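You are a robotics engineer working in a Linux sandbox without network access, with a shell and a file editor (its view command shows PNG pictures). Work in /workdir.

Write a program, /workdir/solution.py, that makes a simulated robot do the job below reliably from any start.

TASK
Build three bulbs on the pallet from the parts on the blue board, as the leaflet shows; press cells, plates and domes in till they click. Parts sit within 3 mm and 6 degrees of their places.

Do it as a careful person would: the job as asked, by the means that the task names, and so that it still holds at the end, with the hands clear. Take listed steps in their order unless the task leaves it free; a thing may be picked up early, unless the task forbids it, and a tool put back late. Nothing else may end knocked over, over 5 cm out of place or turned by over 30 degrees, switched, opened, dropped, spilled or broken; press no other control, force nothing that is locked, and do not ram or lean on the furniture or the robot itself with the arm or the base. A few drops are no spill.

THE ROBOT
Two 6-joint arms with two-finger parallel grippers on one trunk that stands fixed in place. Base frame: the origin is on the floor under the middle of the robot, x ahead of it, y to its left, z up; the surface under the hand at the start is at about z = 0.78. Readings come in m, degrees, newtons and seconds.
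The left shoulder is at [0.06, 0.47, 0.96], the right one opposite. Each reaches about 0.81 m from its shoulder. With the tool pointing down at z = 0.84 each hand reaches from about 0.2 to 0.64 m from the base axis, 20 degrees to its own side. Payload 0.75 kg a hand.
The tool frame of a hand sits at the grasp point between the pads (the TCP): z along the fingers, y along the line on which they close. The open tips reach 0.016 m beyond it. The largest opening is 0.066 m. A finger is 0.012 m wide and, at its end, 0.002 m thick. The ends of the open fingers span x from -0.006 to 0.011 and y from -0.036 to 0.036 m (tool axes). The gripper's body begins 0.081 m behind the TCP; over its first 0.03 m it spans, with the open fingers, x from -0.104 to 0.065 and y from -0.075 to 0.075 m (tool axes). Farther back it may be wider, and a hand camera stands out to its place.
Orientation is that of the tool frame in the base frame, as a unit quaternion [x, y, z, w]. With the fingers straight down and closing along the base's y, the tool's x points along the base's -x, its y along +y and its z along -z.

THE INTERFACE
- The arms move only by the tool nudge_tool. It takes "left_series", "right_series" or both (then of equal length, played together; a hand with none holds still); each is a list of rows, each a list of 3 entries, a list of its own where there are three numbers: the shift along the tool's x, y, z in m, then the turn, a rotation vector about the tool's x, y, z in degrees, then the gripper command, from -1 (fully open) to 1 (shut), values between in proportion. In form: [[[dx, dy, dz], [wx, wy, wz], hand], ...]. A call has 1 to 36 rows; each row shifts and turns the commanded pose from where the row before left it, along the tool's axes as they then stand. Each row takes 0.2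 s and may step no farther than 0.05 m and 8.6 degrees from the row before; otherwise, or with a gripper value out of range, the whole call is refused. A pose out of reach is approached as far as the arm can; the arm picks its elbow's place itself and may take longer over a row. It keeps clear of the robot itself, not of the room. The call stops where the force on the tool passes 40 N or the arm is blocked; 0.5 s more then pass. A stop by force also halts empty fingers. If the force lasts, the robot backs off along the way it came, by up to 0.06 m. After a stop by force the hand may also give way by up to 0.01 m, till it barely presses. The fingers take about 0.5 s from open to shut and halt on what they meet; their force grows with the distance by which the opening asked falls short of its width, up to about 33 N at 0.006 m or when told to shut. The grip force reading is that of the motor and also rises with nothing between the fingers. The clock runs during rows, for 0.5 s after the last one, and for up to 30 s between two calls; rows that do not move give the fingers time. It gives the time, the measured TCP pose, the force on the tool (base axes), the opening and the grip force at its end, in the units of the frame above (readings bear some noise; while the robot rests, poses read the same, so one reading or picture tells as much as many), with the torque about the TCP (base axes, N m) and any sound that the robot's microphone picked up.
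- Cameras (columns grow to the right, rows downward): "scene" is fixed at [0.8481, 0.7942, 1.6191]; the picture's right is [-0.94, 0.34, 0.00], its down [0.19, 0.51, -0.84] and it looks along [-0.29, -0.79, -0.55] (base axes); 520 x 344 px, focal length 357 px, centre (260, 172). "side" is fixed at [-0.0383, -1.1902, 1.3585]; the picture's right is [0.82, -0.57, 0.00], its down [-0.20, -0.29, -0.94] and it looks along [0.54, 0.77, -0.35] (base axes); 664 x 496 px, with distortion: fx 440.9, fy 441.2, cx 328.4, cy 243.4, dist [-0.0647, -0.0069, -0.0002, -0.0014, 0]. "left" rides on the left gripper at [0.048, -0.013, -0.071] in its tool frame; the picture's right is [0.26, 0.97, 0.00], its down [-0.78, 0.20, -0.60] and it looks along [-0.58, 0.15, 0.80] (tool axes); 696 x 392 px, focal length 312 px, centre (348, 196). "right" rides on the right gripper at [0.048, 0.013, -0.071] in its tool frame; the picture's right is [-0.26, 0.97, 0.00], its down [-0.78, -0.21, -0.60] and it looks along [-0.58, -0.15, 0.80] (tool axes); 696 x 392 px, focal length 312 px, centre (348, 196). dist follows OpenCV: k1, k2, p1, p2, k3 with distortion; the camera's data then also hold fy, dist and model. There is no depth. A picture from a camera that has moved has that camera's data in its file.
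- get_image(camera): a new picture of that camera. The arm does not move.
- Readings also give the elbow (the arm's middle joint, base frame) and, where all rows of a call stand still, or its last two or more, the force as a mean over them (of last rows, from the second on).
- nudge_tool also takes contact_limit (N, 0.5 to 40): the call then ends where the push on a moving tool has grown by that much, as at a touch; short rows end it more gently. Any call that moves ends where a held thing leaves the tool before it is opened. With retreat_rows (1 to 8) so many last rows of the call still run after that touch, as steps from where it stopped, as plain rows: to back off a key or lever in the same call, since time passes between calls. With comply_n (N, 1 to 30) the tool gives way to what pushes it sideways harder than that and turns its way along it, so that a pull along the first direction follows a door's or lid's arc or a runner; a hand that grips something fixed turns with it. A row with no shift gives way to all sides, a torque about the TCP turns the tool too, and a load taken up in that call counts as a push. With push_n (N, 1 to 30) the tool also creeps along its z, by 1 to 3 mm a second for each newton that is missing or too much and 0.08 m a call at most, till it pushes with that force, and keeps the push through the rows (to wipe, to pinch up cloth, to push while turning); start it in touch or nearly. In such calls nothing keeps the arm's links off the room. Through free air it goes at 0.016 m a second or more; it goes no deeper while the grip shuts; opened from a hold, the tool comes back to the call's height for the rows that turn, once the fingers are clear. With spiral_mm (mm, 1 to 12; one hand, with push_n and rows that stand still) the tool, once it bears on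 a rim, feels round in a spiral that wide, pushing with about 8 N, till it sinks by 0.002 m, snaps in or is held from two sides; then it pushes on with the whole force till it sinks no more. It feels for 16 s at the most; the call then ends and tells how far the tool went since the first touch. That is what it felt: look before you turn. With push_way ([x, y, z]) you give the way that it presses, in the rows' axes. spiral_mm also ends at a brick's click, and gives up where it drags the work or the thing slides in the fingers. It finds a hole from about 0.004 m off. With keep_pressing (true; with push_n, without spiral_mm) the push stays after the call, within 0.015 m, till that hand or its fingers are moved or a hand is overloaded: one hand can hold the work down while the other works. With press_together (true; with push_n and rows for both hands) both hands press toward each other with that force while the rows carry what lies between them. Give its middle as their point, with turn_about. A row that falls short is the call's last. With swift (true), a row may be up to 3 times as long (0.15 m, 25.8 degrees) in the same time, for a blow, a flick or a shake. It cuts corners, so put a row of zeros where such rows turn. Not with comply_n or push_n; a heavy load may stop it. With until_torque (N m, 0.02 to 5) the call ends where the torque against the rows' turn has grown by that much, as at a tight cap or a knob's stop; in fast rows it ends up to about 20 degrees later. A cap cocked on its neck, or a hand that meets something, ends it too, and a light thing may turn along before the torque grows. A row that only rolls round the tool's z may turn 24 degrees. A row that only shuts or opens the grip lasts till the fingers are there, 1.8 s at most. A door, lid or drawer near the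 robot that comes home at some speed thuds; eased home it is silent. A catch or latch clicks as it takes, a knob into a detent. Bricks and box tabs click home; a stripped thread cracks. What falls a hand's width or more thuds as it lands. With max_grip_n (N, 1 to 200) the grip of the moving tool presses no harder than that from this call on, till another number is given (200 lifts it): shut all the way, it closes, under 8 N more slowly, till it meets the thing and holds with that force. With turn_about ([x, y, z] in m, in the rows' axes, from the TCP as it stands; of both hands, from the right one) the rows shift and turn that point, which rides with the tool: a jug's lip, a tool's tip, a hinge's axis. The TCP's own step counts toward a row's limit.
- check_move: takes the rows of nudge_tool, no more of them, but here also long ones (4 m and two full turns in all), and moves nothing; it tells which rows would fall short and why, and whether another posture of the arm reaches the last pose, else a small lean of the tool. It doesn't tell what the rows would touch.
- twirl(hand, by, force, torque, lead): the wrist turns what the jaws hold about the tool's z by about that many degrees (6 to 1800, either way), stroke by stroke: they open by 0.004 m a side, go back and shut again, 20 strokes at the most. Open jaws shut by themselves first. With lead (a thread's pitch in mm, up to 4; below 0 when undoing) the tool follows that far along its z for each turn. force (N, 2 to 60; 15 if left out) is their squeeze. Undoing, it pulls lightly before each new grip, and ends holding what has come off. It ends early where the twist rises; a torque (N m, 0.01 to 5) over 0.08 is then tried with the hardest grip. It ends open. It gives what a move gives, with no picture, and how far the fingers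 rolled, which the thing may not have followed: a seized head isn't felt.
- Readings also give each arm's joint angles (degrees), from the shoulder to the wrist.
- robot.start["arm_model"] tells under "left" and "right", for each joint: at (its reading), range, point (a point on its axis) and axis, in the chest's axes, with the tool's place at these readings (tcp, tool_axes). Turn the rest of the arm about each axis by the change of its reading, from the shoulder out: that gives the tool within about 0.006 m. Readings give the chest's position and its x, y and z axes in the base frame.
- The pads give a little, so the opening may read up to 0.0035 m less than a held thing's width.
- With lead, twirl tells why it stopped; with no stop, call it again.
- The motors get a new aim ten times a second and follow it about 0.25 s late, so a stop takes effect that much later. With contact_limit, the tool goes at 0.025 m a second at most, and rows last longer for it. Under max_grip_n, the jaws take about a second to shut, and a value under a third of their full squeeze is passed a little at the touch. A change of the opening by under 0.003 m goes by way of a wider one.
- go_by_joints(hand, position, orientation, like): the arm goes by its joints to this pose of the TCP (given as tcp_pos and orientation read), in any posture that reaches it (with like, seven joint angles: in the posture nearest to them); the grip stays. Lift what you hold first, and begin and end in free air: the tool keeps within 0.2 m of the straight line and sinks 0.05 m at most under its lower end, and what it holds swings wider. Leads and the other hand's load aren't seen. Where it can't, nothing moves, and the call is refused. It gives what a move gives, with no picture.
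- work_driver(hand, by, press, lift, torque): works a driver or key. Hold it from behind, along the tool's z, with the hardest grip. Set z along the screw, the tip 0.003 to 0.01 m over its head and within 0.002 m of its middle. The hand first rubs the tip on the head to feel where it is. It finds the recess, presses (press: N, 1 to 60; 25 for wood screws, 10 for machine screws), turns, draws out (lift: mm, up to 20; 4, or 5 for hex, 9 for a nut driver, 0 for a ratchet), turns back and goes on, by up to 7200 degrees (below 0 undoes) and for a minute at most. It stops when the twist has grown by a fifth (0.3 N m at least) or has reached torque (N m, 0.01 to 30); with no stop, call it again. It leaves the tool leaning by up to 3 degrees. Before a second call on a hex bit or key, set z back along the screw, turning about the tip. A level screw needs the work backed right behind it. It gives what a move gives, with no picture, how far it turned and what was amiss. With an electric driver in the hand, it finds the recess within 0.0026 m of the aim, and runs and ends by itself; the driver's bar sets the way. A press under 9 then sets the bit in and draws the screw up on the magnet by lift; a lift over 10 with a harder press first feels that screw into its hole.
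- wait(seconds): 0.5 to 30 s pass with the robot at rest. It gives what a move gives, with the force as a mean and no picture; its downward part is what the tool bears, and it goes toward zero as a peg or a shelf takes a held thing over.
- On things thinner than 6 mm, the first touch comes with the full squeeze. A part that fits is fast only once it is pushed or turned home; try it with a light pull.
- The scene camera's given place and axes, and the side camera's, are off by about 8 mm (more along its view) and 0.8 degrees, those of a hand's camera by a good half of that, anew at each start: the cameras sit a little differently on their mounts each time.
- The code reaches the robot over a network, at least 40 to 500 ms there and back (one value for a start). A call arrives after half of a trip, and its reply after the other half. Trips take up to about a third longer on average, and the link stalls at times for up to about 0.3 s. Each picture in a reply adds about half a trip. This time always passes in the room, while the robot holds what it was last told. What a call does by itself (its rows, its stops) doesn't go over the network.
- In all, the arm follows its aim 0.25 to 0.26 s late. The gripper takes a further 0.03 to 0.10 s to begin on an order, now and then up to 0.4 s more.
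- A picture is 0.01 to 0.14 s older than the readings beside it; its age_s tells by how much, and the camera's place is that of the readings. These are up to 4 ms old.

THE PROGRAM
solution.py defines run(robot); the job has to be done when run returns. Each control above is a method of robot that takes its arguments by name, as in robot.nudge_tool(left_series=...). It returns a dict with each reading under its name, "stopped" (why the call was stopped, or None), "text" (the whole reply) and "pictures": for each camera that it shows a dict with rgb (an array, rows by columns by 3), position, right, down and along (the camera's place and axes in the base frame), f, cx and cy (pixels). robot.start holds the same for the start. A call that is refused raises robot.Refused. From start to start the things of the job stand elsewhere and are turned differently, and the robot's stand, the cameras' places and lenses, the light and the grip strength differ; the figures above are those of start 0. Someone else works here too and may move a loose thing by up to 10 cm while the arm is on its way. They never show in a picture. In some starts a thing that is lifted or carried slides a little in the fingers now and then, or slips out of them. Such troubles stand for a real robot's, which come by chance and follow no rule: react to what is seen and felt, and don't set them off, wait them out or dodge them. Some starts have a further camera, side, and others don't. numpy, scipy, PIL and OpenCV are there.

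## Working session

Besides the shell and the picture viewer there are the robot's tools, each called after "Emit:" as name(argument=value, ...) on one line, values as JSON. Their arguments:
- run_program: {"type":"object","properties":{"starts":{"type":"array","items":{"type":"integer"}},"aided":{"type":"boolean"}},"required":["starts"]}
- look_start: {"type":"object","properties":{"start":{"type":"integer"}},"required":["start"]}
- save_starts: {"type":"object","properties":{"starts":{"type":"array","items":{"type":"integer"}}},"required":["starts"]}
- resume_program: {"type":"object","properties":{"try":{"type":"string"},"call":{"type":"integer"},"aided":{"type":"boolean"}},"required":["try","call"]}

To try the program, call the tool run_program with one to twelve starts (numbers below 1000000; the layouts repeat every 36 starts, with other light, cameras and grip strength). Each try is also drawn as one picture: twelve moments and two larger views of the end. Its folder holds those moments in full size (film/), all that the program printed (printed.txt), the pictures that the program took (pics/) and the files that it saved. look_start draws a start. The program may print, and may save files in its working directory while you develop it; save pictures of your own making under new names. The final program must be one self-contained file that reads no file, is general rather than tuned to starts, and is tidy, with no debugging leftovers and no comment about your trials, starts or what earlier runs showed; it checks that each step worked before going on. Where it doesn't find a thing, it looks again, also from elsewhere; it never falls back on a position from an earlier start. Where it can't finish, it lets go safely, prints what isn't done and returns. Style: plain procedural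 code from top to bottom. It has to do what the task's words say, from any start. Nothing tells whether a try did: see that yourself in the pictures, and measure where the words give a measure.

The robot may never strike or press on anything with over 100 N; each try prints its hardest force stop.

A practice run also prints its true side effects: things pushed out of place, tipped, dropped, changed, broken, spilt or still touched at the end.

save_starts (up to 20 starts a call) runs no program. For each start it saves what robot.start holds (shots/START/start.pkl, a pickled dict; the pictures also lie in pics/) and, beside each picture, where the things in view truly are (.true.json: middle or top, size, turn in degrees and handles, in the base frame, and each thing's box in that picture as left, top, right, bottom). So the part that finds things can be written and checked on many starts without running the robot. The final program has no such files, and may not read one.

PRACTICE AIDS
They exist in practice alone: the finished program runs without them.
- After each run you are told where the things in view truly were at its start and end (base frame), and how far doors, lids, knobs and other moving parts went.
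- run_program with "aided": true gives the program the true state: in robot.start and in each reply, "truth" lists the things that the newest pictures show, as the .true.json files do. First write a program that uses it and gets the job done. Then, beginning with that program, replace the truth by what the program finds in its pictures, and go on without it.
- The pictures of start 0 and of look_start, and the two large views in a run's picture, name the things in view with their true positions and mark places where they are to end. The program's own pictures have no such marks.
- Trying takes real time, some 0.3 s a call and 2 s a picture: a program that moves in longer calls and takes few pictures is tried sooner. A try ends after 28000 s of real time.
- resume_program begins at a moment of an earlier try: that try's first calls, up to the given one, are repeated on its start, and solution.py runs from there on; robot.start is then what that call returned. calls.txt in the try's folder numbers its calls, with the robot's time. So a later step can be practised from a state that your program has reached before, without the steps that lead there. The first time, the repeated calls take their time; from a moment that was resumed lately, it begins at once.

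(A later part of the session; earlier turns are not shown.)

Emit:
run_program(starts=[181,190,193,195,196,197,198,199,200,201,203], aided=true)

```text
start 181: the program ran to its end; ended at 1415 s after 581 calls; force stops 0; side effects: none; picture: runs/037_start181/film.png
truly, at the start (base frame, m): white housing middle [0.437, 0.16, 0.824], turned -90.0 degrees; white housing middle [0.525, 0.233, 0.805], turned -48.0 degrees; white housing middle [0.331, 0.205, 0.824], turned 3.0 degrees; wired cell middle [0.353, 0.108, 0.825], turned -97.0 degrees; light plate middle [0.322, -0.07, 0.804], turned -167.0 degrees; opal dome middle [0.437, -0.26, 0.815], turned -90.0 degrees; wired cell middle [0.336, -0.005, 0.825], turned 19.0 degrees; light plate middle [0.32, -0.238, 0.801], turned 132.0 degrees; opal dome middle [0.42, -0.47, 0.8], turned -98.0 degrees; wired cell middle [0.244, 0.11, 0.817], turned 88.0 degrees; light plate middle [0.3, -0.336, 0.801], turned -95.0 degrees; opal dome middle [0.296, -0.435, 0.808], turned -70.0 degrees; bulb pallet middle [0.433, -0.05, 0.816], turned -90.0 degrees; blue kit board middle [0.375, -0.05, 0.796], turned -90.0 degrees; bulb leaflet middle [0.622, -0.061, 0.913], turned -90.0 degrees
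truly, at the end (base frame, m): white housing middle [0.433, 0.045, 0.849], turned -97.0 degrees; white housing middle [0.433, -0.145, 0.849], turned 74.0 degrees; white housing middle [0.432, -0.05, 0.849], turned -44.0 degrees; wired cell middle [0.434, 0.044, 0.84], turned -37.0 degrees; light plate middle [0.433, 0.045, 0.886], turned -165.0 degrees; opal dome middle [0.432, -0.05, 0.903], turned -90.0 degrees; wired cell middle [0.434, -0.144, 0.84], turned 39.0 degrees; light plate middle [0.432, -0.05, 0.886], turned 121.0 degrees; opal dome middle [0.433, -0.145, 0.903], turned -47.0 degrees; wired cell middle [0.433, -0.049, 0.84], turned 37.0 degrees; light plate middle [0.433, -0.145, 0.886], turned -145.0 degrees; opal dome middle [0.433, 0.045, 0.903], turned 67.0 degrees; battery middle [0.288, -0.68, 0.793], turned -4.0 degrees; driver board middle [0.362, -0.682, 0.786], turned to -0.0 degrees (shut 0.0, open 170.0); driver board middle [0.309, -0.7, 0.786], turned to -0.0 degrees (shut 0.0, open 170.0); battery middle [0.387, -0.704, 0.793], turned 174.0 degrees
truly, parts that move: driver board turns from 0 (shut) to 170 (open) degrees: -0 at the start, -0 to -0 on the way, -0 at the end; driver board turns from 0 (shut) to 170 (open) degrees: -0 at the start, -0 to -0 on the way, -0 at the end; driver board turns from 0 (shut) to 170 (open) degrees: -0 at the start, -0 to -0 on the way, -0 at the end; green press button slides from 0 (shut) to 5 (open) mm: -0 at the start, -0 to -0 on the way, -0 at the end; press ram slides from 0 (shut) to 105 (open) mm: 0 at the start, 0 to 0 on the way, 0 at the end; battery lead turns from 0 (shut) to 110 (open) degrees: 0 at the start, 0 to 0 on the way, 0 at the end; battery lead turns from 0 (shut) to 110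 (open) degrees: -0 at the start, -0 to -0 on the way, -0 at the end; battery lead turns from 0 (shut) to 110 (open) degrees: 0 at the start, 0 to 0 on the way, 0 at the end
All three bulbs are built.
END h3 c3 p3 d3 calls 581 t 1414 cpu 108 MB 430

start 190: the program ran to its end; ended at 854 s after 447 calls; force stops 0; side effects: none; picture: runs/037_start190/film.png
truly, at the start (base frame, m): white housing middle [0.417, -0.059, 0.824], turned -27.0 degrees; white housing middle [0.561, 0.044, 0.816], turned 114.0 degrees; white housing middle [0.295, 0.082, 0.824], turned -81.0 degrees; wired cell middle [0.328, 0.187, 0.817], turned -154.0 degrees; light plate middle [0.274, -0.258, 0.801], turned 2.0 degrees; opal dome middle [0.38, -0.497, 0.808], turned 26.0 degrees; wired cell middle [0.394, 0.11, 0.825], turned -134.0 degrees; light plate middle [0.284, -0.376, 0.804], turned 74.0 degrees; opal dome middle [0.427, -0.639, 0.807], turned -176.0 degrees; wired cell middle [0.418, 0.057, 0.825], turned -108.0 degrees; light plate middle [0.279, -0.467, 0.803], turned -74.0 degrees; opal dome middle [0.321, -0.641, 0.807], turned -67.0 degrees; bulb pallet middle [0.433, -0.25, 0.816], turned -90.0 degrees; blue kit board middle [0.375, -0.25, 0.796], turned -90.0 degrees; bulb leaflet middle [0.62, -0.241, 0.913], turned -92.0 degrees
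truly, at the end (base frame, m): white housing middle [0.433, -0.346, 0.849], turned -57.0 degrees; white housing middle [0.433, -0.249, 0.849], turned 39.0 degrees; white housing middle [0.433, -0.155, 0.849], turned -85.0 degrees; wired cell middle [0.434, -0.345, 0.84], turned 26.0 degrees; light plate middle [0.433, -0.155, 0.886], turned -60.0 degrees; opal dome middle [0.433, -0.249, 0.903], turned 75.0 degrees; wired cell middle [0.432, -0.249, 0.84], turned 172.0 degrees; light plate middle [0.433, -0.346, 0.886], turned 72.0 degrees; opal dome middle [0.433, -0.346, 0.903], turned -87.0 degrees; wired cell middle [0.432, -0.156, 0.84], turned -103.0 degrees; light plate middle [0.433, -0.249, 0.886], turned -65.0 degrees; opal dome middle [0.433, -0.155, 0.903], turned 43.0 degrees; blue kit board middle [0.375, -0.25, 0.796], turned -90.0 degrees; bulb pallet middle [0.433, -0.25, 0.816], turned -90.0 degrees; green press button middle [0.646, -0.591, 0.857], slid to -0.0 (shut 0.0, open 0.005)
truly, parts that move: green press button slides from 0 (shut) to 5 (open) mm: -0 at the start, -0 to -0 on the way, -0 at the end; press ram slides from 0 (shut) to 105 (open) mm: 0 at the start, 0 to 0 on the way, 0 at the end; driver board turns from 0 (shut) to 170 (open) degrees: -0 at the start, -0 to -0 on the way, -0 at the end; driver board turns from 0 (shut) to 170 (open) degrees: -0 at the start, -0 to -0 on the way, -0 at the end; battery lead turns from 0 (shut) to 110 (open) degrees: -0 at the start, -0 to -0 on the way, -0 at the end; battery lead turns from 0 (shut) to 110 (open) degrees: 0 at the start, 0 to 0 on the way, 0 at the end; driver board turns from 0 (shut) to 170 (open) degrees: -0 at the start, -0 to -0 on the way, -0 at the end; battery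 lead turns from 0 (shut) to 110 (open) degrees: -0 at the start, -0 to -0 on the way, -0 at the end
All three bulbs are built.
END h3 c3 p3 d3 calls 447 t 854 cpu 66 MB 447

start 193: the program ran to its end; ended at 998 s after 525 calls; force stops 0; side effects: none; picture: runs/037_start193/film.png
truly, at the start (base frame, m): white housing middle [0.437, 0.01, 0.824], turned -90.0 degrees; white housing middle [0.326, 0.225, 0.816], turned 101.0 degrees; white housing middle [0.33, 0.034, 0.824], turned 76.0 degrees; wired cell middle [0.352, -0.088, 0.825], turned 143.0 degrees; light plate middle [0.275, -0.234, 0.802], turned 85.0 degrees; opal dome middle [0.437, -0.41, 0.815], turned -90.0 degrees; wired cell middle [0.359, -0.155, 0.825], turned 77.0 degrees; light plate middle [0.27, -0.321, 0.8], turned 22.0 degrees; opal dome middle [0.486, -0.559, 0.807], turned 160.0 degrees; wired cell middle [0.241, -0.072, 0.817], turned -8.0 degrees; light plate middle [0.262, -0.414, 0.798], turned -170.0 degrees; opal dome middle [0.319, -0.608, 0.804], turned 61.0 degrees; bulb pallet middle [0.433, -0.2, 0.816], turned -90.0 degrees; blue kit board middle [0.375, -0.2, 0.796], turned -90.0 degrees; bulb leaflet middle [0.625, -0.2, 0.913], turned -90.0 degrees
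truly, at the end (base frame, m): white housing middle [0.433, -0.106, 0.849], turned -115.0 degrees; white housing middle [0.433, -0.295, 0.849], turned 32.0 degrees; white housing middle [0.434, -0.2, 0.849], turned 54.0 degrees; wired cell middle [0.432, -0.2, 0.84], turned -148.0 degrees; light plate middle [0.433, -0.295, 0.886], turned 104.0 degrees; opal dome middle [0.434, -0.2, 0.903], turned -101.0 degrees; wired cell middle [0.434, -0.105, 0.84], turned 52.0 degrees; light plate middle [0.434, -0.2, 0.886], turned 116.0 degrees; opal dome middle [0.433, -0.106, 0.903], turned -132.0 degrees; wired cell middle [0.435, -0.295, 0.84], turned 5.0 degrees; light plate middle [0.433, -0.106, 0.886], turned -17.0 degrees; opal dome middle [0.433, -0.295, 0.903], turned 106.0 degrees; blue kit board middle [0.375, -0.2, 0.796], turned -90.0 degrees; bulb pallet middle [0.433, -0.2, 0.816], turned -90.0 degrees; green press button middle [0.646, -0.541, 0.857], slid to -0.0 (shut 0.0, open 0.005)
truly, parts that move: green press button slides from 0 (shut) to 5 (open) mm: -0 at the start, -0 to -0 on the way, -0 at the end; press ram slides from 0 (shut) to 105 (open) mm: 0 at the start, 0 to 0 on the way, 0 at the end; driver board turns from 0 (shut) to 170 (open) degrees: -0 at the start, -0 to -0 on the way, -0 at the end; driver board turns from 0 (shut) to 170 (open) degrees: -0 at the start, -0 to -0 on the way, -0 at the end; driver board turns from 0 (shut) to 170 (open) degrees: -0 at the start, -0 to -0 on the way, -0 at the end; battery lead turns from 0 (shut) to 110 (open) degrees: -0 at the start, -0 to -0 on the way, -0 at the end
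All three bulbs are built.
END h3 c3 p3 d3 calls 525 t 998 cpu 60 MB 442

start 195: the program ran to its end; ended at 800 s after 400 calls; force stops 0; side effects: none; picture: runs/037_start195/film.png
truly, at the start (base frame, m): white housing middle [0.27, -0.102, 0.824], turned 80.0 degrees; white housing middle [0.451, 0.049, 0.824], turned -6.0 degrees; white housing middle [0.299, 0.066, 0.824], turned 125.0 degrees; wired cell middle [0.32, 0.162, 0.817], turned 54.0 degrees; light plate middle [0.332, -0.292, 0.802], turned 147.0 degrees; opal dome middle [0.452, -0.655, 0.804], turned 103.0 degrees; wired cell middle [0.552, 0.013, 0.817], turned 21.0 degrees; light plate middle [0.278, -0.566, 0.801], turned -81.0 degrees; opal dome middle [0.528, -0.527, 0.802], turned 80.0 degrees; wired cell middle [0.373, -0.05, 0.825], turned 45.0 degrees; light plate middle [0.365, -0.472, 0.795], turned 33.0 degrees; opal dome middle [0.296, -0.673, 0.8], turned -63.0 degrees; bulb pallet middle [0.433, -0.25, 0.816], turned -90.0 degrees; blue kit board middle [0.375, -0.25, 0.796], turned -90.0 degrees; bulb leaflet middle [0.614, -0.249, 0.913], turned -92.0 degrees; empty housing middle [0.735, 0.148, 0.812], turned -35.0 degrees
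truly, at the end (base frame, m): white housing middle [0.433, -0.345, 0.849], turned 41.0 degrees; white housing middle [0.434, -0.155, 0.849], turned 15.0 degrees; white housing middle [0.433, -0.25, 0.849], turned 83.0 degrees; wired cell middle [0.434, -0.154, 0.84], turned 55.0 degrees; light plate middle [0.434, -0.155, 0.886], turned -159.0 degrees; opal dome middle [0.433, -0.25, 0.903], turned 141.0 degrees; wired cell middle [0.434, -0.345, 0.84], turned -27.0 degrees; light plate middle [0.433, -0.345, 0.886], turned -40.0 degrees; opal dome middle [0.434, -0.155, 0.903], turned 120.0 degrees; wired cell middle [0.434, -0.25, 0.84], turned 24.0 degrees; light plate middle [0.433, -0.25, 0.886], turned 75.0 degrees; opal dome middle [0.433, -0.345, 0.903], turned 8.0 degrees; blue kit board middle [0.375, -0.25, 0.796], turned -90.0 degrees; bulb pallet middle [0.433, -0.25, 0.816], turned -90.0 degrees
truly, parts that move: green press button slides from 0 (shut) to 5 (open) mm: -0 at the start, -0 to -0 on the way, -0 at the end; press ram slides from 0 (shut) to 105 (open) mm: 0 at the start, 0 to 0 on the way, 0 at the end; driver board turns from 0 (shut) to 170 (open) degrees: -0 at the start, -0 to -0 on the way, -0 at the end; driver board turns from 0 (shut) to 170 (open) degrees: -0 at the start, -0 to -0 on the way, -0 at the end; battery lead turns from 0 (shut) to 110 (open) degrees: 0 at the start, 0 to 0 on the way, -0 at the end; driver board turns from 0 (shut) to 170 (open) degrees: -0 at the start, -0 to -0 on the way, -0 at the end
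All three bulbs are built.
END h3 c3 p3 d3 calls 400 t 800 cpu 47 MB 454

start 196: the program ran to its end; ended at 825 s after 445 calls; force stops 0; side effects: none; picture: runs/037_start196/film.png
truly, at the start (base frame, m): white housing middle [0.487, 0.01, 0.824], turned -90.0 degrees; white housing middle [0.593, 0.117, 0.816], turned 177.0 degrees; white housing middle [0.376, 0.058, 0.824], turned -117.0 degrees; wired cell middle [0.295, -0.132, 0.817], turned 25.0 degrees; light plate middle [0.35, -0.218, 0.804], turned -104.0 degrees; opal dome middle [0.487, -0.41, 0.815], turned -90.0 degrees; wired cell middle [0.381, 0.167, 0.825], turned -23.0 degrees; light plate middle [0.355, -0.33, 0.804], turned -20.0 degrees; opal dome middle [0.574, -0.541, 0.804], turned 7.0 degrees; wired cell middle [0.386, -0.085, 0.825], turned -92.0 degrees; light plate middle [0.4, -0.428, 0.8], turned 71.0 degrees; opal dome middle [0.474, -0.605, 0.804], turned 149.0 degrees; blue kit board middle [0.425, -0.2, 0.796], turned -90.0 degrees; bulb pallet middle [0.483, -0.2, 0.816], turned -90.0 degrees; bulb leaflet middle [0.661, -0.219, 0.913], turned -89.0 degrees
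truly, at the end (base frame, m): white housing middle [0.483, -0.104, 0.849], turned -108.0 degrees; white housing middle [0.483, -0.295, 0.849], turned -63.0 degrees; white housing middle [0.482, -0.201, 0.849], turned -115.0 degrees; wired cell middle [0.484, -0.294, 0.84], turned 24.0 degrees; light plate middle [0.482, -0.201, 0.886], turned -125.0 degrees; opal dome middle [0.483, -0.104, 0.903], turned -80.0 degrees; wired cell middle [0.482, -0.105, 0.84], turned -122.0 degrees; light plate middle [0.483, -0.295, 0.886], turned -27.0 degrees; opal dome middle [0.482, -0.201, 0.903], turned 37.0 degrees; wired cell middle [0.481, -0.201, 0.84], turned -140.0 degrees; light plate middle [0.483, -0.104, 0.886], turned 111.0 degrees; opal dome middle [0.483, -0.295, 0.903], turned 179.0 degrees; blue kit board middle [0.425, -0.2, 0.796], turned -90.0 degrees; bulb pallet middle [0.483, -0.2, 0.816], turned -90.0 degrees
truly, parts that move: green press button slides from 0 (shut) to 5 (open) mm: -0 at the start, -0 to -0 on the way, -0 at the end; press ram slides from 0 (shut) to 105 (open) mm: 0 at the start, 0 to 0 on the way, 0 at the end; driver board turns from 0 (shut) to 170 (open) degrees: -0 at the start, -0 to -0 on the way, -0 at the end; driver board turns from 0 (shut) to 170 (open) degrees: -0 at the start, -0 to -0 on the way, -0 at the end; driver board turns from 0 (shut) to 170 (open) degrees: -0 at the start, -0 to -0 on the way, -0 at the end
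All three bulbs are built.
END h3 c3 p3 d3 calls 445 t 825 cpu 49 MB 463

start 197: the program ran to its end; ended at 1160 s after 538 calls; force stops 0; side effects: none; picture: runs/037_start197/film.png
truly, at the start (base frame, m): white housing middle [0.516, 0.185, 0.824], turned -141.0 degrees; white housing middle [0.528, 0.325, 0.816], turned -79.0 degrees; white housing middle [0.39, 0.217, 0.824], turned -102.0 degrees; wired cell middle [0.411, 0.295, 0.817], turned -122.0 degrees; light plate middle [0.355, -0.135, 0.804], turned -90.0 degrees; opal dome middle [0.539, -0.381, 0.808], turned 18.0 degrees; wired cell middle [0.295, 0.047, 0.817], turned 98.0 degrees; light plate middle [0.355, -0.23, 0.804], turned -20.0 degrees; opal dome middle [0.503, -0.512, 0.804], turned -112.0 degrees; wired cell middle [0.473, -0.27, 0.825], turned -100.0 degrees; light plate middle [0.318, -0.342, 0.8], turned 94.0 degrees; opal dome middle [0.328, -0.472, 0.808], turned -120.0 degrees; blue kit board middle [0.425, -0.1, 0.796], turned -90.0 degrees; bulb pallet middle [0.483, -0.1, 0.816], turned -90.0 degrees; bulb leaflet middle [0.675, -0.1, 0.913], turned -90.0 degrees
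truly, at the end (base frame, m): white housing middle [0.483, -0.005, 0.849], turned -128.0 degrees; white housing middle [0.483, -0.195, 0.849], turned -140.0 degrees; white housing middle [0.482, -0.1, 0.849], turned -170.0 degrees; light plate middle [0.482, -0.1, 0.886], turned -70.0 degrees; opal dome middle [0.482, -0.1, 0.903], turned 43.0 degrees; wired cell middle [0.483, -0.099, 0.84], turned 47.0 degrees; light plate middle [0.483, -0.195, 0.886], turned -19.0 degrees; opal dome middle [0.483, -0.195, 0.903], turned -64.0 degrees; wired cell middle [0.482, -0.195, 0.84], turned -140.0 degrees; light plate middle [0.483, -0.005, 0.886], turned -66.0 degrees; opal dome middle [0.483, -0.005, 0.903], turned 36.0 degrees; battery middle [0.338, -0.73, 0.793], turned -4.0 degrees; driver board middle [0.359, -0.75, 0.786], turned to -0.0 degrees (shut 0.0, open 170.0); driver board middle [0.412, -0.732, 0.786], turned to -0.0 degrees (shut 0.0, open 170.0)
truly, parts that move: driver board turns from 0 (shut) to 170 (open) degrees: -0 at the start, -0 to -0 on the way, -0 at the end; driver board turns from 0 (shut) to 170 (open) degrees: -0 at the start, -0 to -0 on the way, -0 at the end; driver board turns from 0 (shut) to 170 (open) degrees: -0 at the start, -0 to -0 on the way, -0 at the end; green press button slides from 0 (shut) to 5 (open) mm: -0 at the start, -0 to -0 on the way, -0 at the end; press ram slides from 0 (shut) to 105 (open) mm: 0 at the start, 0 to 0 on the way, 0 at the end; battery lead turns from 0 (shut) to 110 (open) degrees: 0 at the start, 0 to 0 on the way, 0 at the end
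All three bulbs are built.
END h3 c3 p3 d3 calls 538 t 1160 cpu 62 MB 457

start 198: the program ran to its end; ended at 769 s after 420 calls; force stops 0; side effects: none; picture: runs/037_start198/film.png
truly, at the start (base frame, m): white housing middle [0.463, 0.07, 0.824], turned 67.0 degrees; white housing middle [0.439, 0.201, 0.824], turned -76.0 degrees; white housing middle [0.282, 0.209, 0.824], turned 134.0 degrees; wired cell middle [0.278, -0.008, 0.825], turned -73.0 degrees; light plate middle [0.339, -0.185, 0.801], turned -165.0 degrees; opal dome middle [0.531, -0.444, 0.8], turned 165.0 degrees; wired cell middle [0.346, 0.021, 0.825], turned -112.0 degrees; light plate middle [0.261, -0.281, 0.798], turned 169.0 degrees; opal dome middle [0.437, -0.472, 0.815], turned -90.0 degrees; wired cell middle [0.243, -0.151, 0.817], turned -127.0 degrees; light plate middle [0.308, -0.463, 0.805], turned -157.0 degrees; opal dome middle [0.271, -0.565, 0.8], turned 35.0 degrees; bulb pallet middle [0.433, -0.15, 0.816], turned -90.0 degrees; blue kit board middle [0.375, -0.15, 0.796], turned -90.0 degrees; bulb leaflet middle [0.625, -0.15, 0.913], turned -90.0 degrees; green press button middle [0.646, -0.491, 0.857], slid to -0.0 (shut 0.0, open 0.005)
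truly, at the end (base frame, m): white housing middle [0.432, -0.15, 0.849], turned 110.0 degrees; white housing middle [0.433, -0.245, 0.849], turned -147.0 degrees; white housing middle [0.433, -0.055, 0.849], turned 86.0 degrees; wired cell middle [0.431, -0.151, 0.84], turned -130.0 degrees; light plate middle [0.433, -0.055, 0.886], turned -120.0 degrees; opal dome middle [0.432, -0.15, 0.903], turned -154.0 degrees; wired cell middle [0.432, -0.057, 0.84], turned -122.0 degrees; light plate middle [0.433, -0.245, 0.886], turned -162.0 degrees; opal dome middle [0.433, -0.055, 0.903], turned 0.0 degrees; wired cell middle [0.432, -0.245, 0.84], turned -163.0 degrees; light plate middle [0.432, -0.15, 0.886], turned -116.0 degrees; opal dome middle [0.433, -0.245, 0.903], turned 123.0 degrees; battery middle [0.288, -0.78, 0.793], turned -4.0 degrees; driver board middle [0.362, -0.782, 0.786], turned to -0.0 degrees (shut 0.0, open 170.0); green press button middle [0.646, -0.491, 0.857], slid to -0.0 (shut 0.0, open 0.005); driver board middle [0.309, -0.8, 0.786], turned to -0.0 degrees (shut 0.0, open 170.0)
truly, parts that move: green press button slides from 0 (shut) to 5 (open) mm: -0 at the start, -0 to -0 on the way, -0 at the end; driver board turns from 0 (shut) to 170 (open) degrees: -0 at the start, -0 to -0 on the way, -0 at the end; driver board turns from 0 (shut) to 170 (open) degrees: -0 at the start, -0 to -0 on the way, -0 at the end; driver board turns from 0 (shut) to 170 (open) degrees: -0 at the start, -0 to -0 on the way, -0 at the end; press ram slides from 0 (shut) to 105 (open) mm: 0 at the start, 0 to 0 on the way, 0 at the end; battery lead turns from 0 (shut) to 110 (open) degrees: -0 at the start, -0 to -0 on the way, -0 at the end
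All three bulbs are built.
END h3 c3 p3 d3 calls 420 t 769 cpu 37 MB 408

start 199: the program ran to its end; ended at 919 s after 488 calls; force stops 0; side effects: none; picture: runs/037_start199/film.png
truly, at the start (base frame, m): white housing middle [0.479, 0.224, 0.824], turned 156.0 degrees; white housing middle [0.368, 0.251, 0.816], turned -78.0 degrees; white housing middle [0.264, 0.061, 0.824], turned -6.0 degrees; wired cell middle [0.344, -0.127, 0.825], turned 111.0 degrees; light plate middle [0.328, -0.237, 0.8], turned -65.0 degrees; opal dome middle [0.437, -0.36, 0.815], turned -90.0 degrees; wired cell middle [0.27, -0.032, 0.825], turned 113.0 degrees; light plate middle [0.533, -0.433, 0.787], turned 146.0 degrees; opal dome middle [0.437, -0.472, 0.815], turned -90.0 degrees; wired cell middle [0.579, 0.125, 0.817], turned -148.0 degrees; light plate middle [0.273, -0.449, 0.8], turned 62.0 degrees; opal dome middle [0.339, -0.548, 0.805], turned 10.0 degrees; bulb pallet middle [0.433, -0.15, 0.816], turned -90.0 degrees; blue kit board middle [0.375, -0.15, 0.796], turned -90.0 degrees; bulb leaflet middle [0.625, -0.15, 0.913], turned -90.0 degrees; empty housing middle [0.736, 0.248, 0.812], turned -35.0 degrees
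truly, at the end (base frame, m): white housing middle [0.433, -0.056, 0.849], turned 171.0 degrees; white housing middle [0.433, -0.245, 0.849], turned -129.0 degrees; white housing middle [0.433, -0.151, 0.849], turned -38.0 degrees; wired cell middle [0.434, -0.244, 0.84], turned 22.0 degrees; light plate middle [0.433, -0.056, 0.886], turned -56.0 degrees; opal dome middle [0.433, -0.056, 0.903], turned -90.0 degrees; wired cell middle [0.433, -0.15, 0.84], turned 53.0 degrees; light plate middle [0.433, -0.151, 0.886], turned 175.0 degrees; opal dome middle [0.433, -0.151, 0.903], turned -50.0 degrees; wired cell middle [0.431, -0.055, 0.84], turned 151.0 degrees; light plate middle [0.433, -0.245, 0.886], turned 92.0 degrees; opal dome middle [0.433, -0.245, 0.903], turned 95.0 degrees; battery middle [0.288, -0.78, 0.793], turned -4.0 degrees; driver board middle [0.362, -0.782, 0.786], turned to -0.0 degrees (shut 0.0, open 170.0); driver board middle [0.309, -0.8, 0.786], turned to -0.0 degrees (shut 0.0, open 170.0); green press button middle [0.646, -0.491, 0.857], slid to -0.0 (shut 0.0, open 0.005)
truly, parts that move: green press button slides from 0 (shut) to 5 (open) mm: -0 at the start, -0 to -0 on the way, -0 at the end; driver board turns from 0 (shut) to 170 (open) degrees: -0 at the start, -0 to -0 on the way, -0 at the end; driver board turns from 0 (shut) to 170 (open) degrees: -0 at the start, -0 to -0 on the way, -0 at the end; driver board turns from 0 (shut) to 170 (open) degrees: -0 at the start, -0 to -0 on the way, -0 at the end; press ram slides from 0 (shut) to 105 (open) mm: 0 at the start, 0 to 0 on the way, 0 at the end; battery lead turns from 0 (shut) to 110 (open) degrees: -0 at the start, -0 to -0 on the way, -0 at the end; battery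 lead turns from 0 (shut) to 110 (open) degrees: -0 at the start, -0 to -0 on the way, -0 at the end; battery lead turns from 0 (shut) to 110 (open) degrees: 0 at the start, 0 to 0 on the way, 0 at the end
All three bulbs are built.
END h3 c3 p3 d3 calls 488 t 919 cpu 73 MB 413

start 200: the program ran to its end; ended at 824 s after 424 calls; force stops 0; side effects: none; picture: runs/037_start200/film.png
truly, at the start (base frame, m): white housing middle [0.41, 0.101, 0.824], turned -161.0 degrees; white housing middle [0.546, 0.216, 0.816], turned -95.0 degrees; white housing middle [0.327, 0.237, 0.824], turned 174.0 degrees; wired cell middle [0.246, -0.05, 0.817], turned -48.0 degrees; light plate middle [0.305, -0.135, 0.804], turned -90.0 degrees; opal dome middle [0.295, -0.516, 0.8], turned -16.0 degrees; wired cell middle [0.268, 0.025, 0.825], turned 178.0 degrees; light plate middle [0.285, -0.211, 0.802], turned -3.0 degrees; opal dome middle [0.394, -0.521, 0.8], turned 8.0 degrees; wired cell middle [0.289, 0.138, 0.825], turned 49.0 degrees; light plate middle [0.276, -0.341, 0.801], turned -85.0 degrees; opal dome middle [0.537, -0.422, 0.8], turned -98.0 degrees; blue kit board middle [0.375, -0.1, 0.796], turned -90.0 degrees; bulb pallet middle [0.433, -0.1, 0.816], turned -90.0 degrees; bulb leaflet middle [0.62, -0.11, 0.913], turned -91.0 degrees
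truly, at the end (base frame, m): white housing middle [0.432, -0.195, 0.849], turned 171.0 degrees; white housing middle [0.433, -0.1, 0.849], turned -138.0 degrees; white housing middle [0.434, -0.005, 0.849], turned -144.0 degrees; wired cell middle [0.431, -0.196, 0.84], turned -135.0 degrees; light plate middle [0.432, -0.195, 0.886], turned -120.0 degrees; opal dome middle [0.433, -0.1, 0.903], turned -176.0 degrees; wired cell middle [0.432, -0.1, 0.84], turned -151.0 degrees; light plate middle [0.434, -0.005, 0.886], turned -90.0 degrees; opal dome middle [0.434, -0.005, 0.903], turned -62.0 degrees; wired cell middle [0.435, -0.006, 0.84], turned -38.0 degrees; light plate middle [0.433, -0.1, 0.886], turned -175.0 degrees; opal dome middle [0.432, -0.195, 0.903], turned -57.0 degrees; battery middle [0.288, -0.73, 0.793], turned -4.0 degrees; driver board middle [0.362, -0.732, 0.786], turned to -0.0 degrees (shut 0.0, open 170.0); driver board middle [0.309, -0.75, 0.786], turned to -0.0 degrees (shut 0.0, open 170.0); battery middle [0.387, -0.754, 0.793], turned 174.0 degrees
truly, parts that move: driver board turns from 0 (shut) to 170 (open) degrees: -0 at the start, -0 to -0 on the way, -0 at the end; driver board turns from 0 (shut) to 170 (open) degrees: -0 at the start, -0 to -0 on the way, -0 at the end; driver board turns from 0 (shut) to 170 (open) degrees: -0 at the start, -0 to -0 on the way, -0 at the end; green press button slides from 0 (shut) to 5 (open) mm: -0 at the start, -0 to -0 on the way, -0 at the end; press ram slides from 0 (shut) to 105 (open) mm: 0 at the start, 0 to 0 on the way, 0 at the end; battery lead turns from 0 (shut) to 110 (open) degrees: -0 at the start, -0 to -0 on the way, -0 at the end; driver board turns from 0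 (shut) to 170 (open) degrees: 0 at the start, 0 to 0 on the way, 0 at the end; battery lead turns from 0 (shut) to 110 (open) degrees: -0 at the start, -0 to -0 on the way, -0 at the end
All three bulbs are built.
END h3 c3 p3 d3 calls 424 t 824 cpu 40 MB 464

start 201: the program ran to its end; ended at 777 s after 446 calls; force stops 0; side effects: none; picture: runs/037_start201/film.png
truly, at the start (base frame, m): white housing middle [0.266, 0.126, 0.824], turned -3.0 degrees; white housing middle [0.372, 0.327, 0.824], turned -168.0 degrees; white housing middle [0.352, 0.21, 0.824], turned 9.0 degrees; wired cell middle [0.528, 0.242, 0.817], turned 112.0 degrees; light plate middle [0.343, -0.055, 0.8], turned 107.0 degrees; opal dome middle [0.452, -0.47, 0.8], turned -115.0 degrees; wired cell middle [0.441, 0.247, 0.825], turned 28.0 degrees; light plate middle [0.322, -0.16, 0.803], turned 175.0 degrees; opal dome middle [0.437, -0.372, 0.815], turned -90.0 degrees; wired cell middle [0.409, -0.212, 0.825], turned 177.0 degrees; light plate middle [0.422, -0.27, 0.805], turned 97.0 degrees; opal dome middle [0.311, -0.316, 0.815], turned 72.0 degrees; blue kit board middle [0.375, -0.05, 0.796], turned -90.0 degrees; bulb pallet middle [0.433, -0.05, 0.816], turned -90.0 degrees; bulb leaflet middle [0.625, -0.05, 0.913], turned -90.0 degrees; green press button middle [0.646, -0.391, 0.857], slid to -0.0 (shut 0.0, open 0.005)
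truly, at the end (base frame, m): white housing middle [0.433, -0.145, 0.849], turned -8.0 degrees; white housing middle [0.433, -0.05, 0.849], turned -146.0 degrees; white housing middle [0.433, 0.045, 0.849], turned -32.0 degrees; wired cell middle [0.432, -0.049, 0.84], turned 122.0 degrees; light plate middle [0.433, 0.045, 0.886], turned 82.0 degrees; opal dome middle [0.433, 0.045, 0.903], turned -142.0 degrees; wired cell middle [0.433, 0.044, 0.84], turned -59.0 degrees; light plate middle [0.433, -0.05, 0.886], turned -142.0 degrees; opal dome middle [0.433, -0.05, 0.903], turned -90.0 degrees; wired cell middle [0.431, -0.146, 0.84], turned -174.0 degrees; light plate middle [0.433, -0.145, 0.886], turned 95.0 degrees; opal dome middle [0.433, -0.145, 0.903], turned 92.0 degrees; press ram middle [0.726, -0.496, 1.079], slid to 0.0 (shut 0.0, open 0.105); battery middle [0.451, -0.68, 0.793], turned 3.0 degrees; driver board middle [0.362, -0.682, 0.786], turned to -0.0 degrees (shut 0.0, open 170.0); battery middle [0.387, -0.704, 0.793], turned 174.0 degrees
truly, parts that move: green press button slides from 0 (shut) to 5 (open) mm: -0 at the start, -0 to -0 on the way, -0 at the end; driver board turns from 0 (shut) to 170 (open) degrees: -0 at the start, -0 to -0 on the way, -0 at the end; driver board turns from 0 (shut) to 170 (open) degrees: -0 at the start, -0 to -0 on the way, -0 at the end; driver board turns from 0 (shut) to 170 (open) degrees: -0 at the start, -0 to -0 on the way, -0 at the end; battery lead turns from 0 (shut) to 110 (open) degrees: 0 at the start, 0 to 0 on the way, 0 at the end; press ram slides from 0 (shut) to 105 (open) mm: 0 at the start, 0 to 0 on the way, 0 at the end; driver board turns from 0 (shut) to 170 (open) degrees: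 0 at the start, 0 to 0 on the way, 0 at the end
All three bulbs are built.
END h3 c3 p3 d3 calls 446 t 777 cpu 44 MB 259

start 203: the program ran to its end; ended at 1187 s after 505 calls; force stops 0; side effects: none; picture: runs/037_start203/film.png
truly, at the start (base frame, m): white housing middle [0.368, 0.139, 0.824], turned -94.0 degrees; white housing middle [0.261, 0.212, 0.824], turned 2.0 degrees; white housing middle [0.274, 0.042, 0.824], turned 115.0 degrees; wired cell middle [0.35, 0.381, 0.817], turned 41.0 degrees; light plate middle [0.305, -0.085, 0.804], turned -90.0 degrees; opal dome middle [0.407, -0.449, 0.805], turned -133.0 degrees; wired cell middle [0.439, 0.193, 0.825], turned 172.0 degrees; light plate middle [0.305, -0.18, 0.804], turned -20.0 degrees; opal dome middle [0.526, -0.408, 0.804], turned -169.0 degrees; wired cell middle [0.275, 0.309, 0.825], turned 160.0 degrees; light plate middle [0.309, -0.303, 0.802], turned -168.0 degrees; opal dome middle [0.297, -0.458, 0.804], turned -168.0 degrees; blue kit board middle [0.375, -0.05, 0.796], turned -90.0 degrees; bulb pallet middle [0.433, -0.05, 0.816], turned -90.0 degrees; bulb leaflet middle [0.625, -0.025, 0.913], turned -90.0 degrees; empty housing middle [0.735, 0.348, 0.812], turned -35.0 degrees
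truly, at the end (base frame, m): white housing middle [0.434, -0.05, 0.849], turned -131.0 degrees; white housing middle [0.433, 0.045, 0.849], turned -37.0 degrees; white housing middle [0.432, -0.145, 0.849], turned 84.0 degrees; light plate middle [0.433, 0.045, 0.886], turned -99.0 degrees; opal dome middle [0.434, -0.05, 0.903], turned -13.0 degrees; wired cell middle [0.433, -0.049, 0.84], turned 124.0 degrees; light plate middle [0.432, -0.145, 0.886], turned -21.0 degrees; opal dome middle [0.433, 0.045, 0.903], turned -170.0 degrees; wired cell middle [0.432, 0.046, 0.84], turned 122.0 degrees; light plate middle [0.434, -0.05, 0.886], turned -38.0 degrees; opal dome middle [0.432, -0.145, 0.903], turned -104.0 degrees; battery middle [0.288, -0.68, 0.793], turned -4.0 degrees; driver board middle [0.362, -0.682, 0.786], turned to -0.0 degrees (shut 0.0, open 170.0); driver board middle [0.309, -0.7, 0.786], turned to -0.0 degrees (shut 0.0, open 170.0); battery middle [0.387, -0.704, 0.793], turned 174.0 degrees; battery middle [0.451, -0.68, 0.793], turned 3.0 degrees
truly, parts that move: driver board turns from 0 (shut) to 170 (open) degrees: -0 at the start, -0 to -0 on the way, -0 at the end; driver board turns from 0 (shut) to 170 (open) degrees: -0 at the start, -0 to -0 on the way, -0 at the end; driver board turns from 0 (shut) to 170 (open) degrees: -0 at the start, -0 to -0 on the way, -0 at the end; green press button slides from 0 (shut) to 5 (open) mm: -0 at the start, -0 to -0 on the way, -0 at the end; battery lead turns from 0 (shut) to 110 (open) degrees: -0 at the start, -0 to -0 on the way, 0 at the end; press ram slides from 0 (shut) to 105 (open) mm: 0 at the start, 0 to 0 on the way, 0 at the end; battery lead turns from 0 (shut) to 110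 (open) degrees: -0 at the start, -0 to -0 on the way, -0 at the end; battery lead turns from 0 (shut) to 110 (open) degrees: 0 at the start, 0 to 0 on the way, 0 at the end
All three bulbs are built.
END h3 c3 p3 d3 calls 505 t 1186 cpu 97 MB 472
```

```bash
cd /workdir && ls && wc -l src/*.py core.py
```

```text
__pycache__
bench.py
build.sh
cellcal.py
core.py
data.py
dbg.py
det.py
dev.py
dfit.py
exp.py
exp2.py
fake.py
fing.py
fing2.py
fits.pkl
fx.npy
fx2.npy
geo.py
kin.pkl
kin.py
kin2.py
lg
lm.py
lm2.pkl
lm2.py
lmx.npy
mont.py
off.py
pics
pl.py
plot.py
rect.py
runs
shots
solution.py
src
start0
stat1.py
stat2.py
stat3.py
stat4.py
stub.py
t.py
t1.py
tab.py
v
   382 src/1_base.py
   309 src/2_cam.py
   371 src/3_parts.py
   265 src/4_plan.py
   226 src/5_go.py
   261 src/6_do.py
    87 src/7_run.py
  1913 core.py
  3814 total
```

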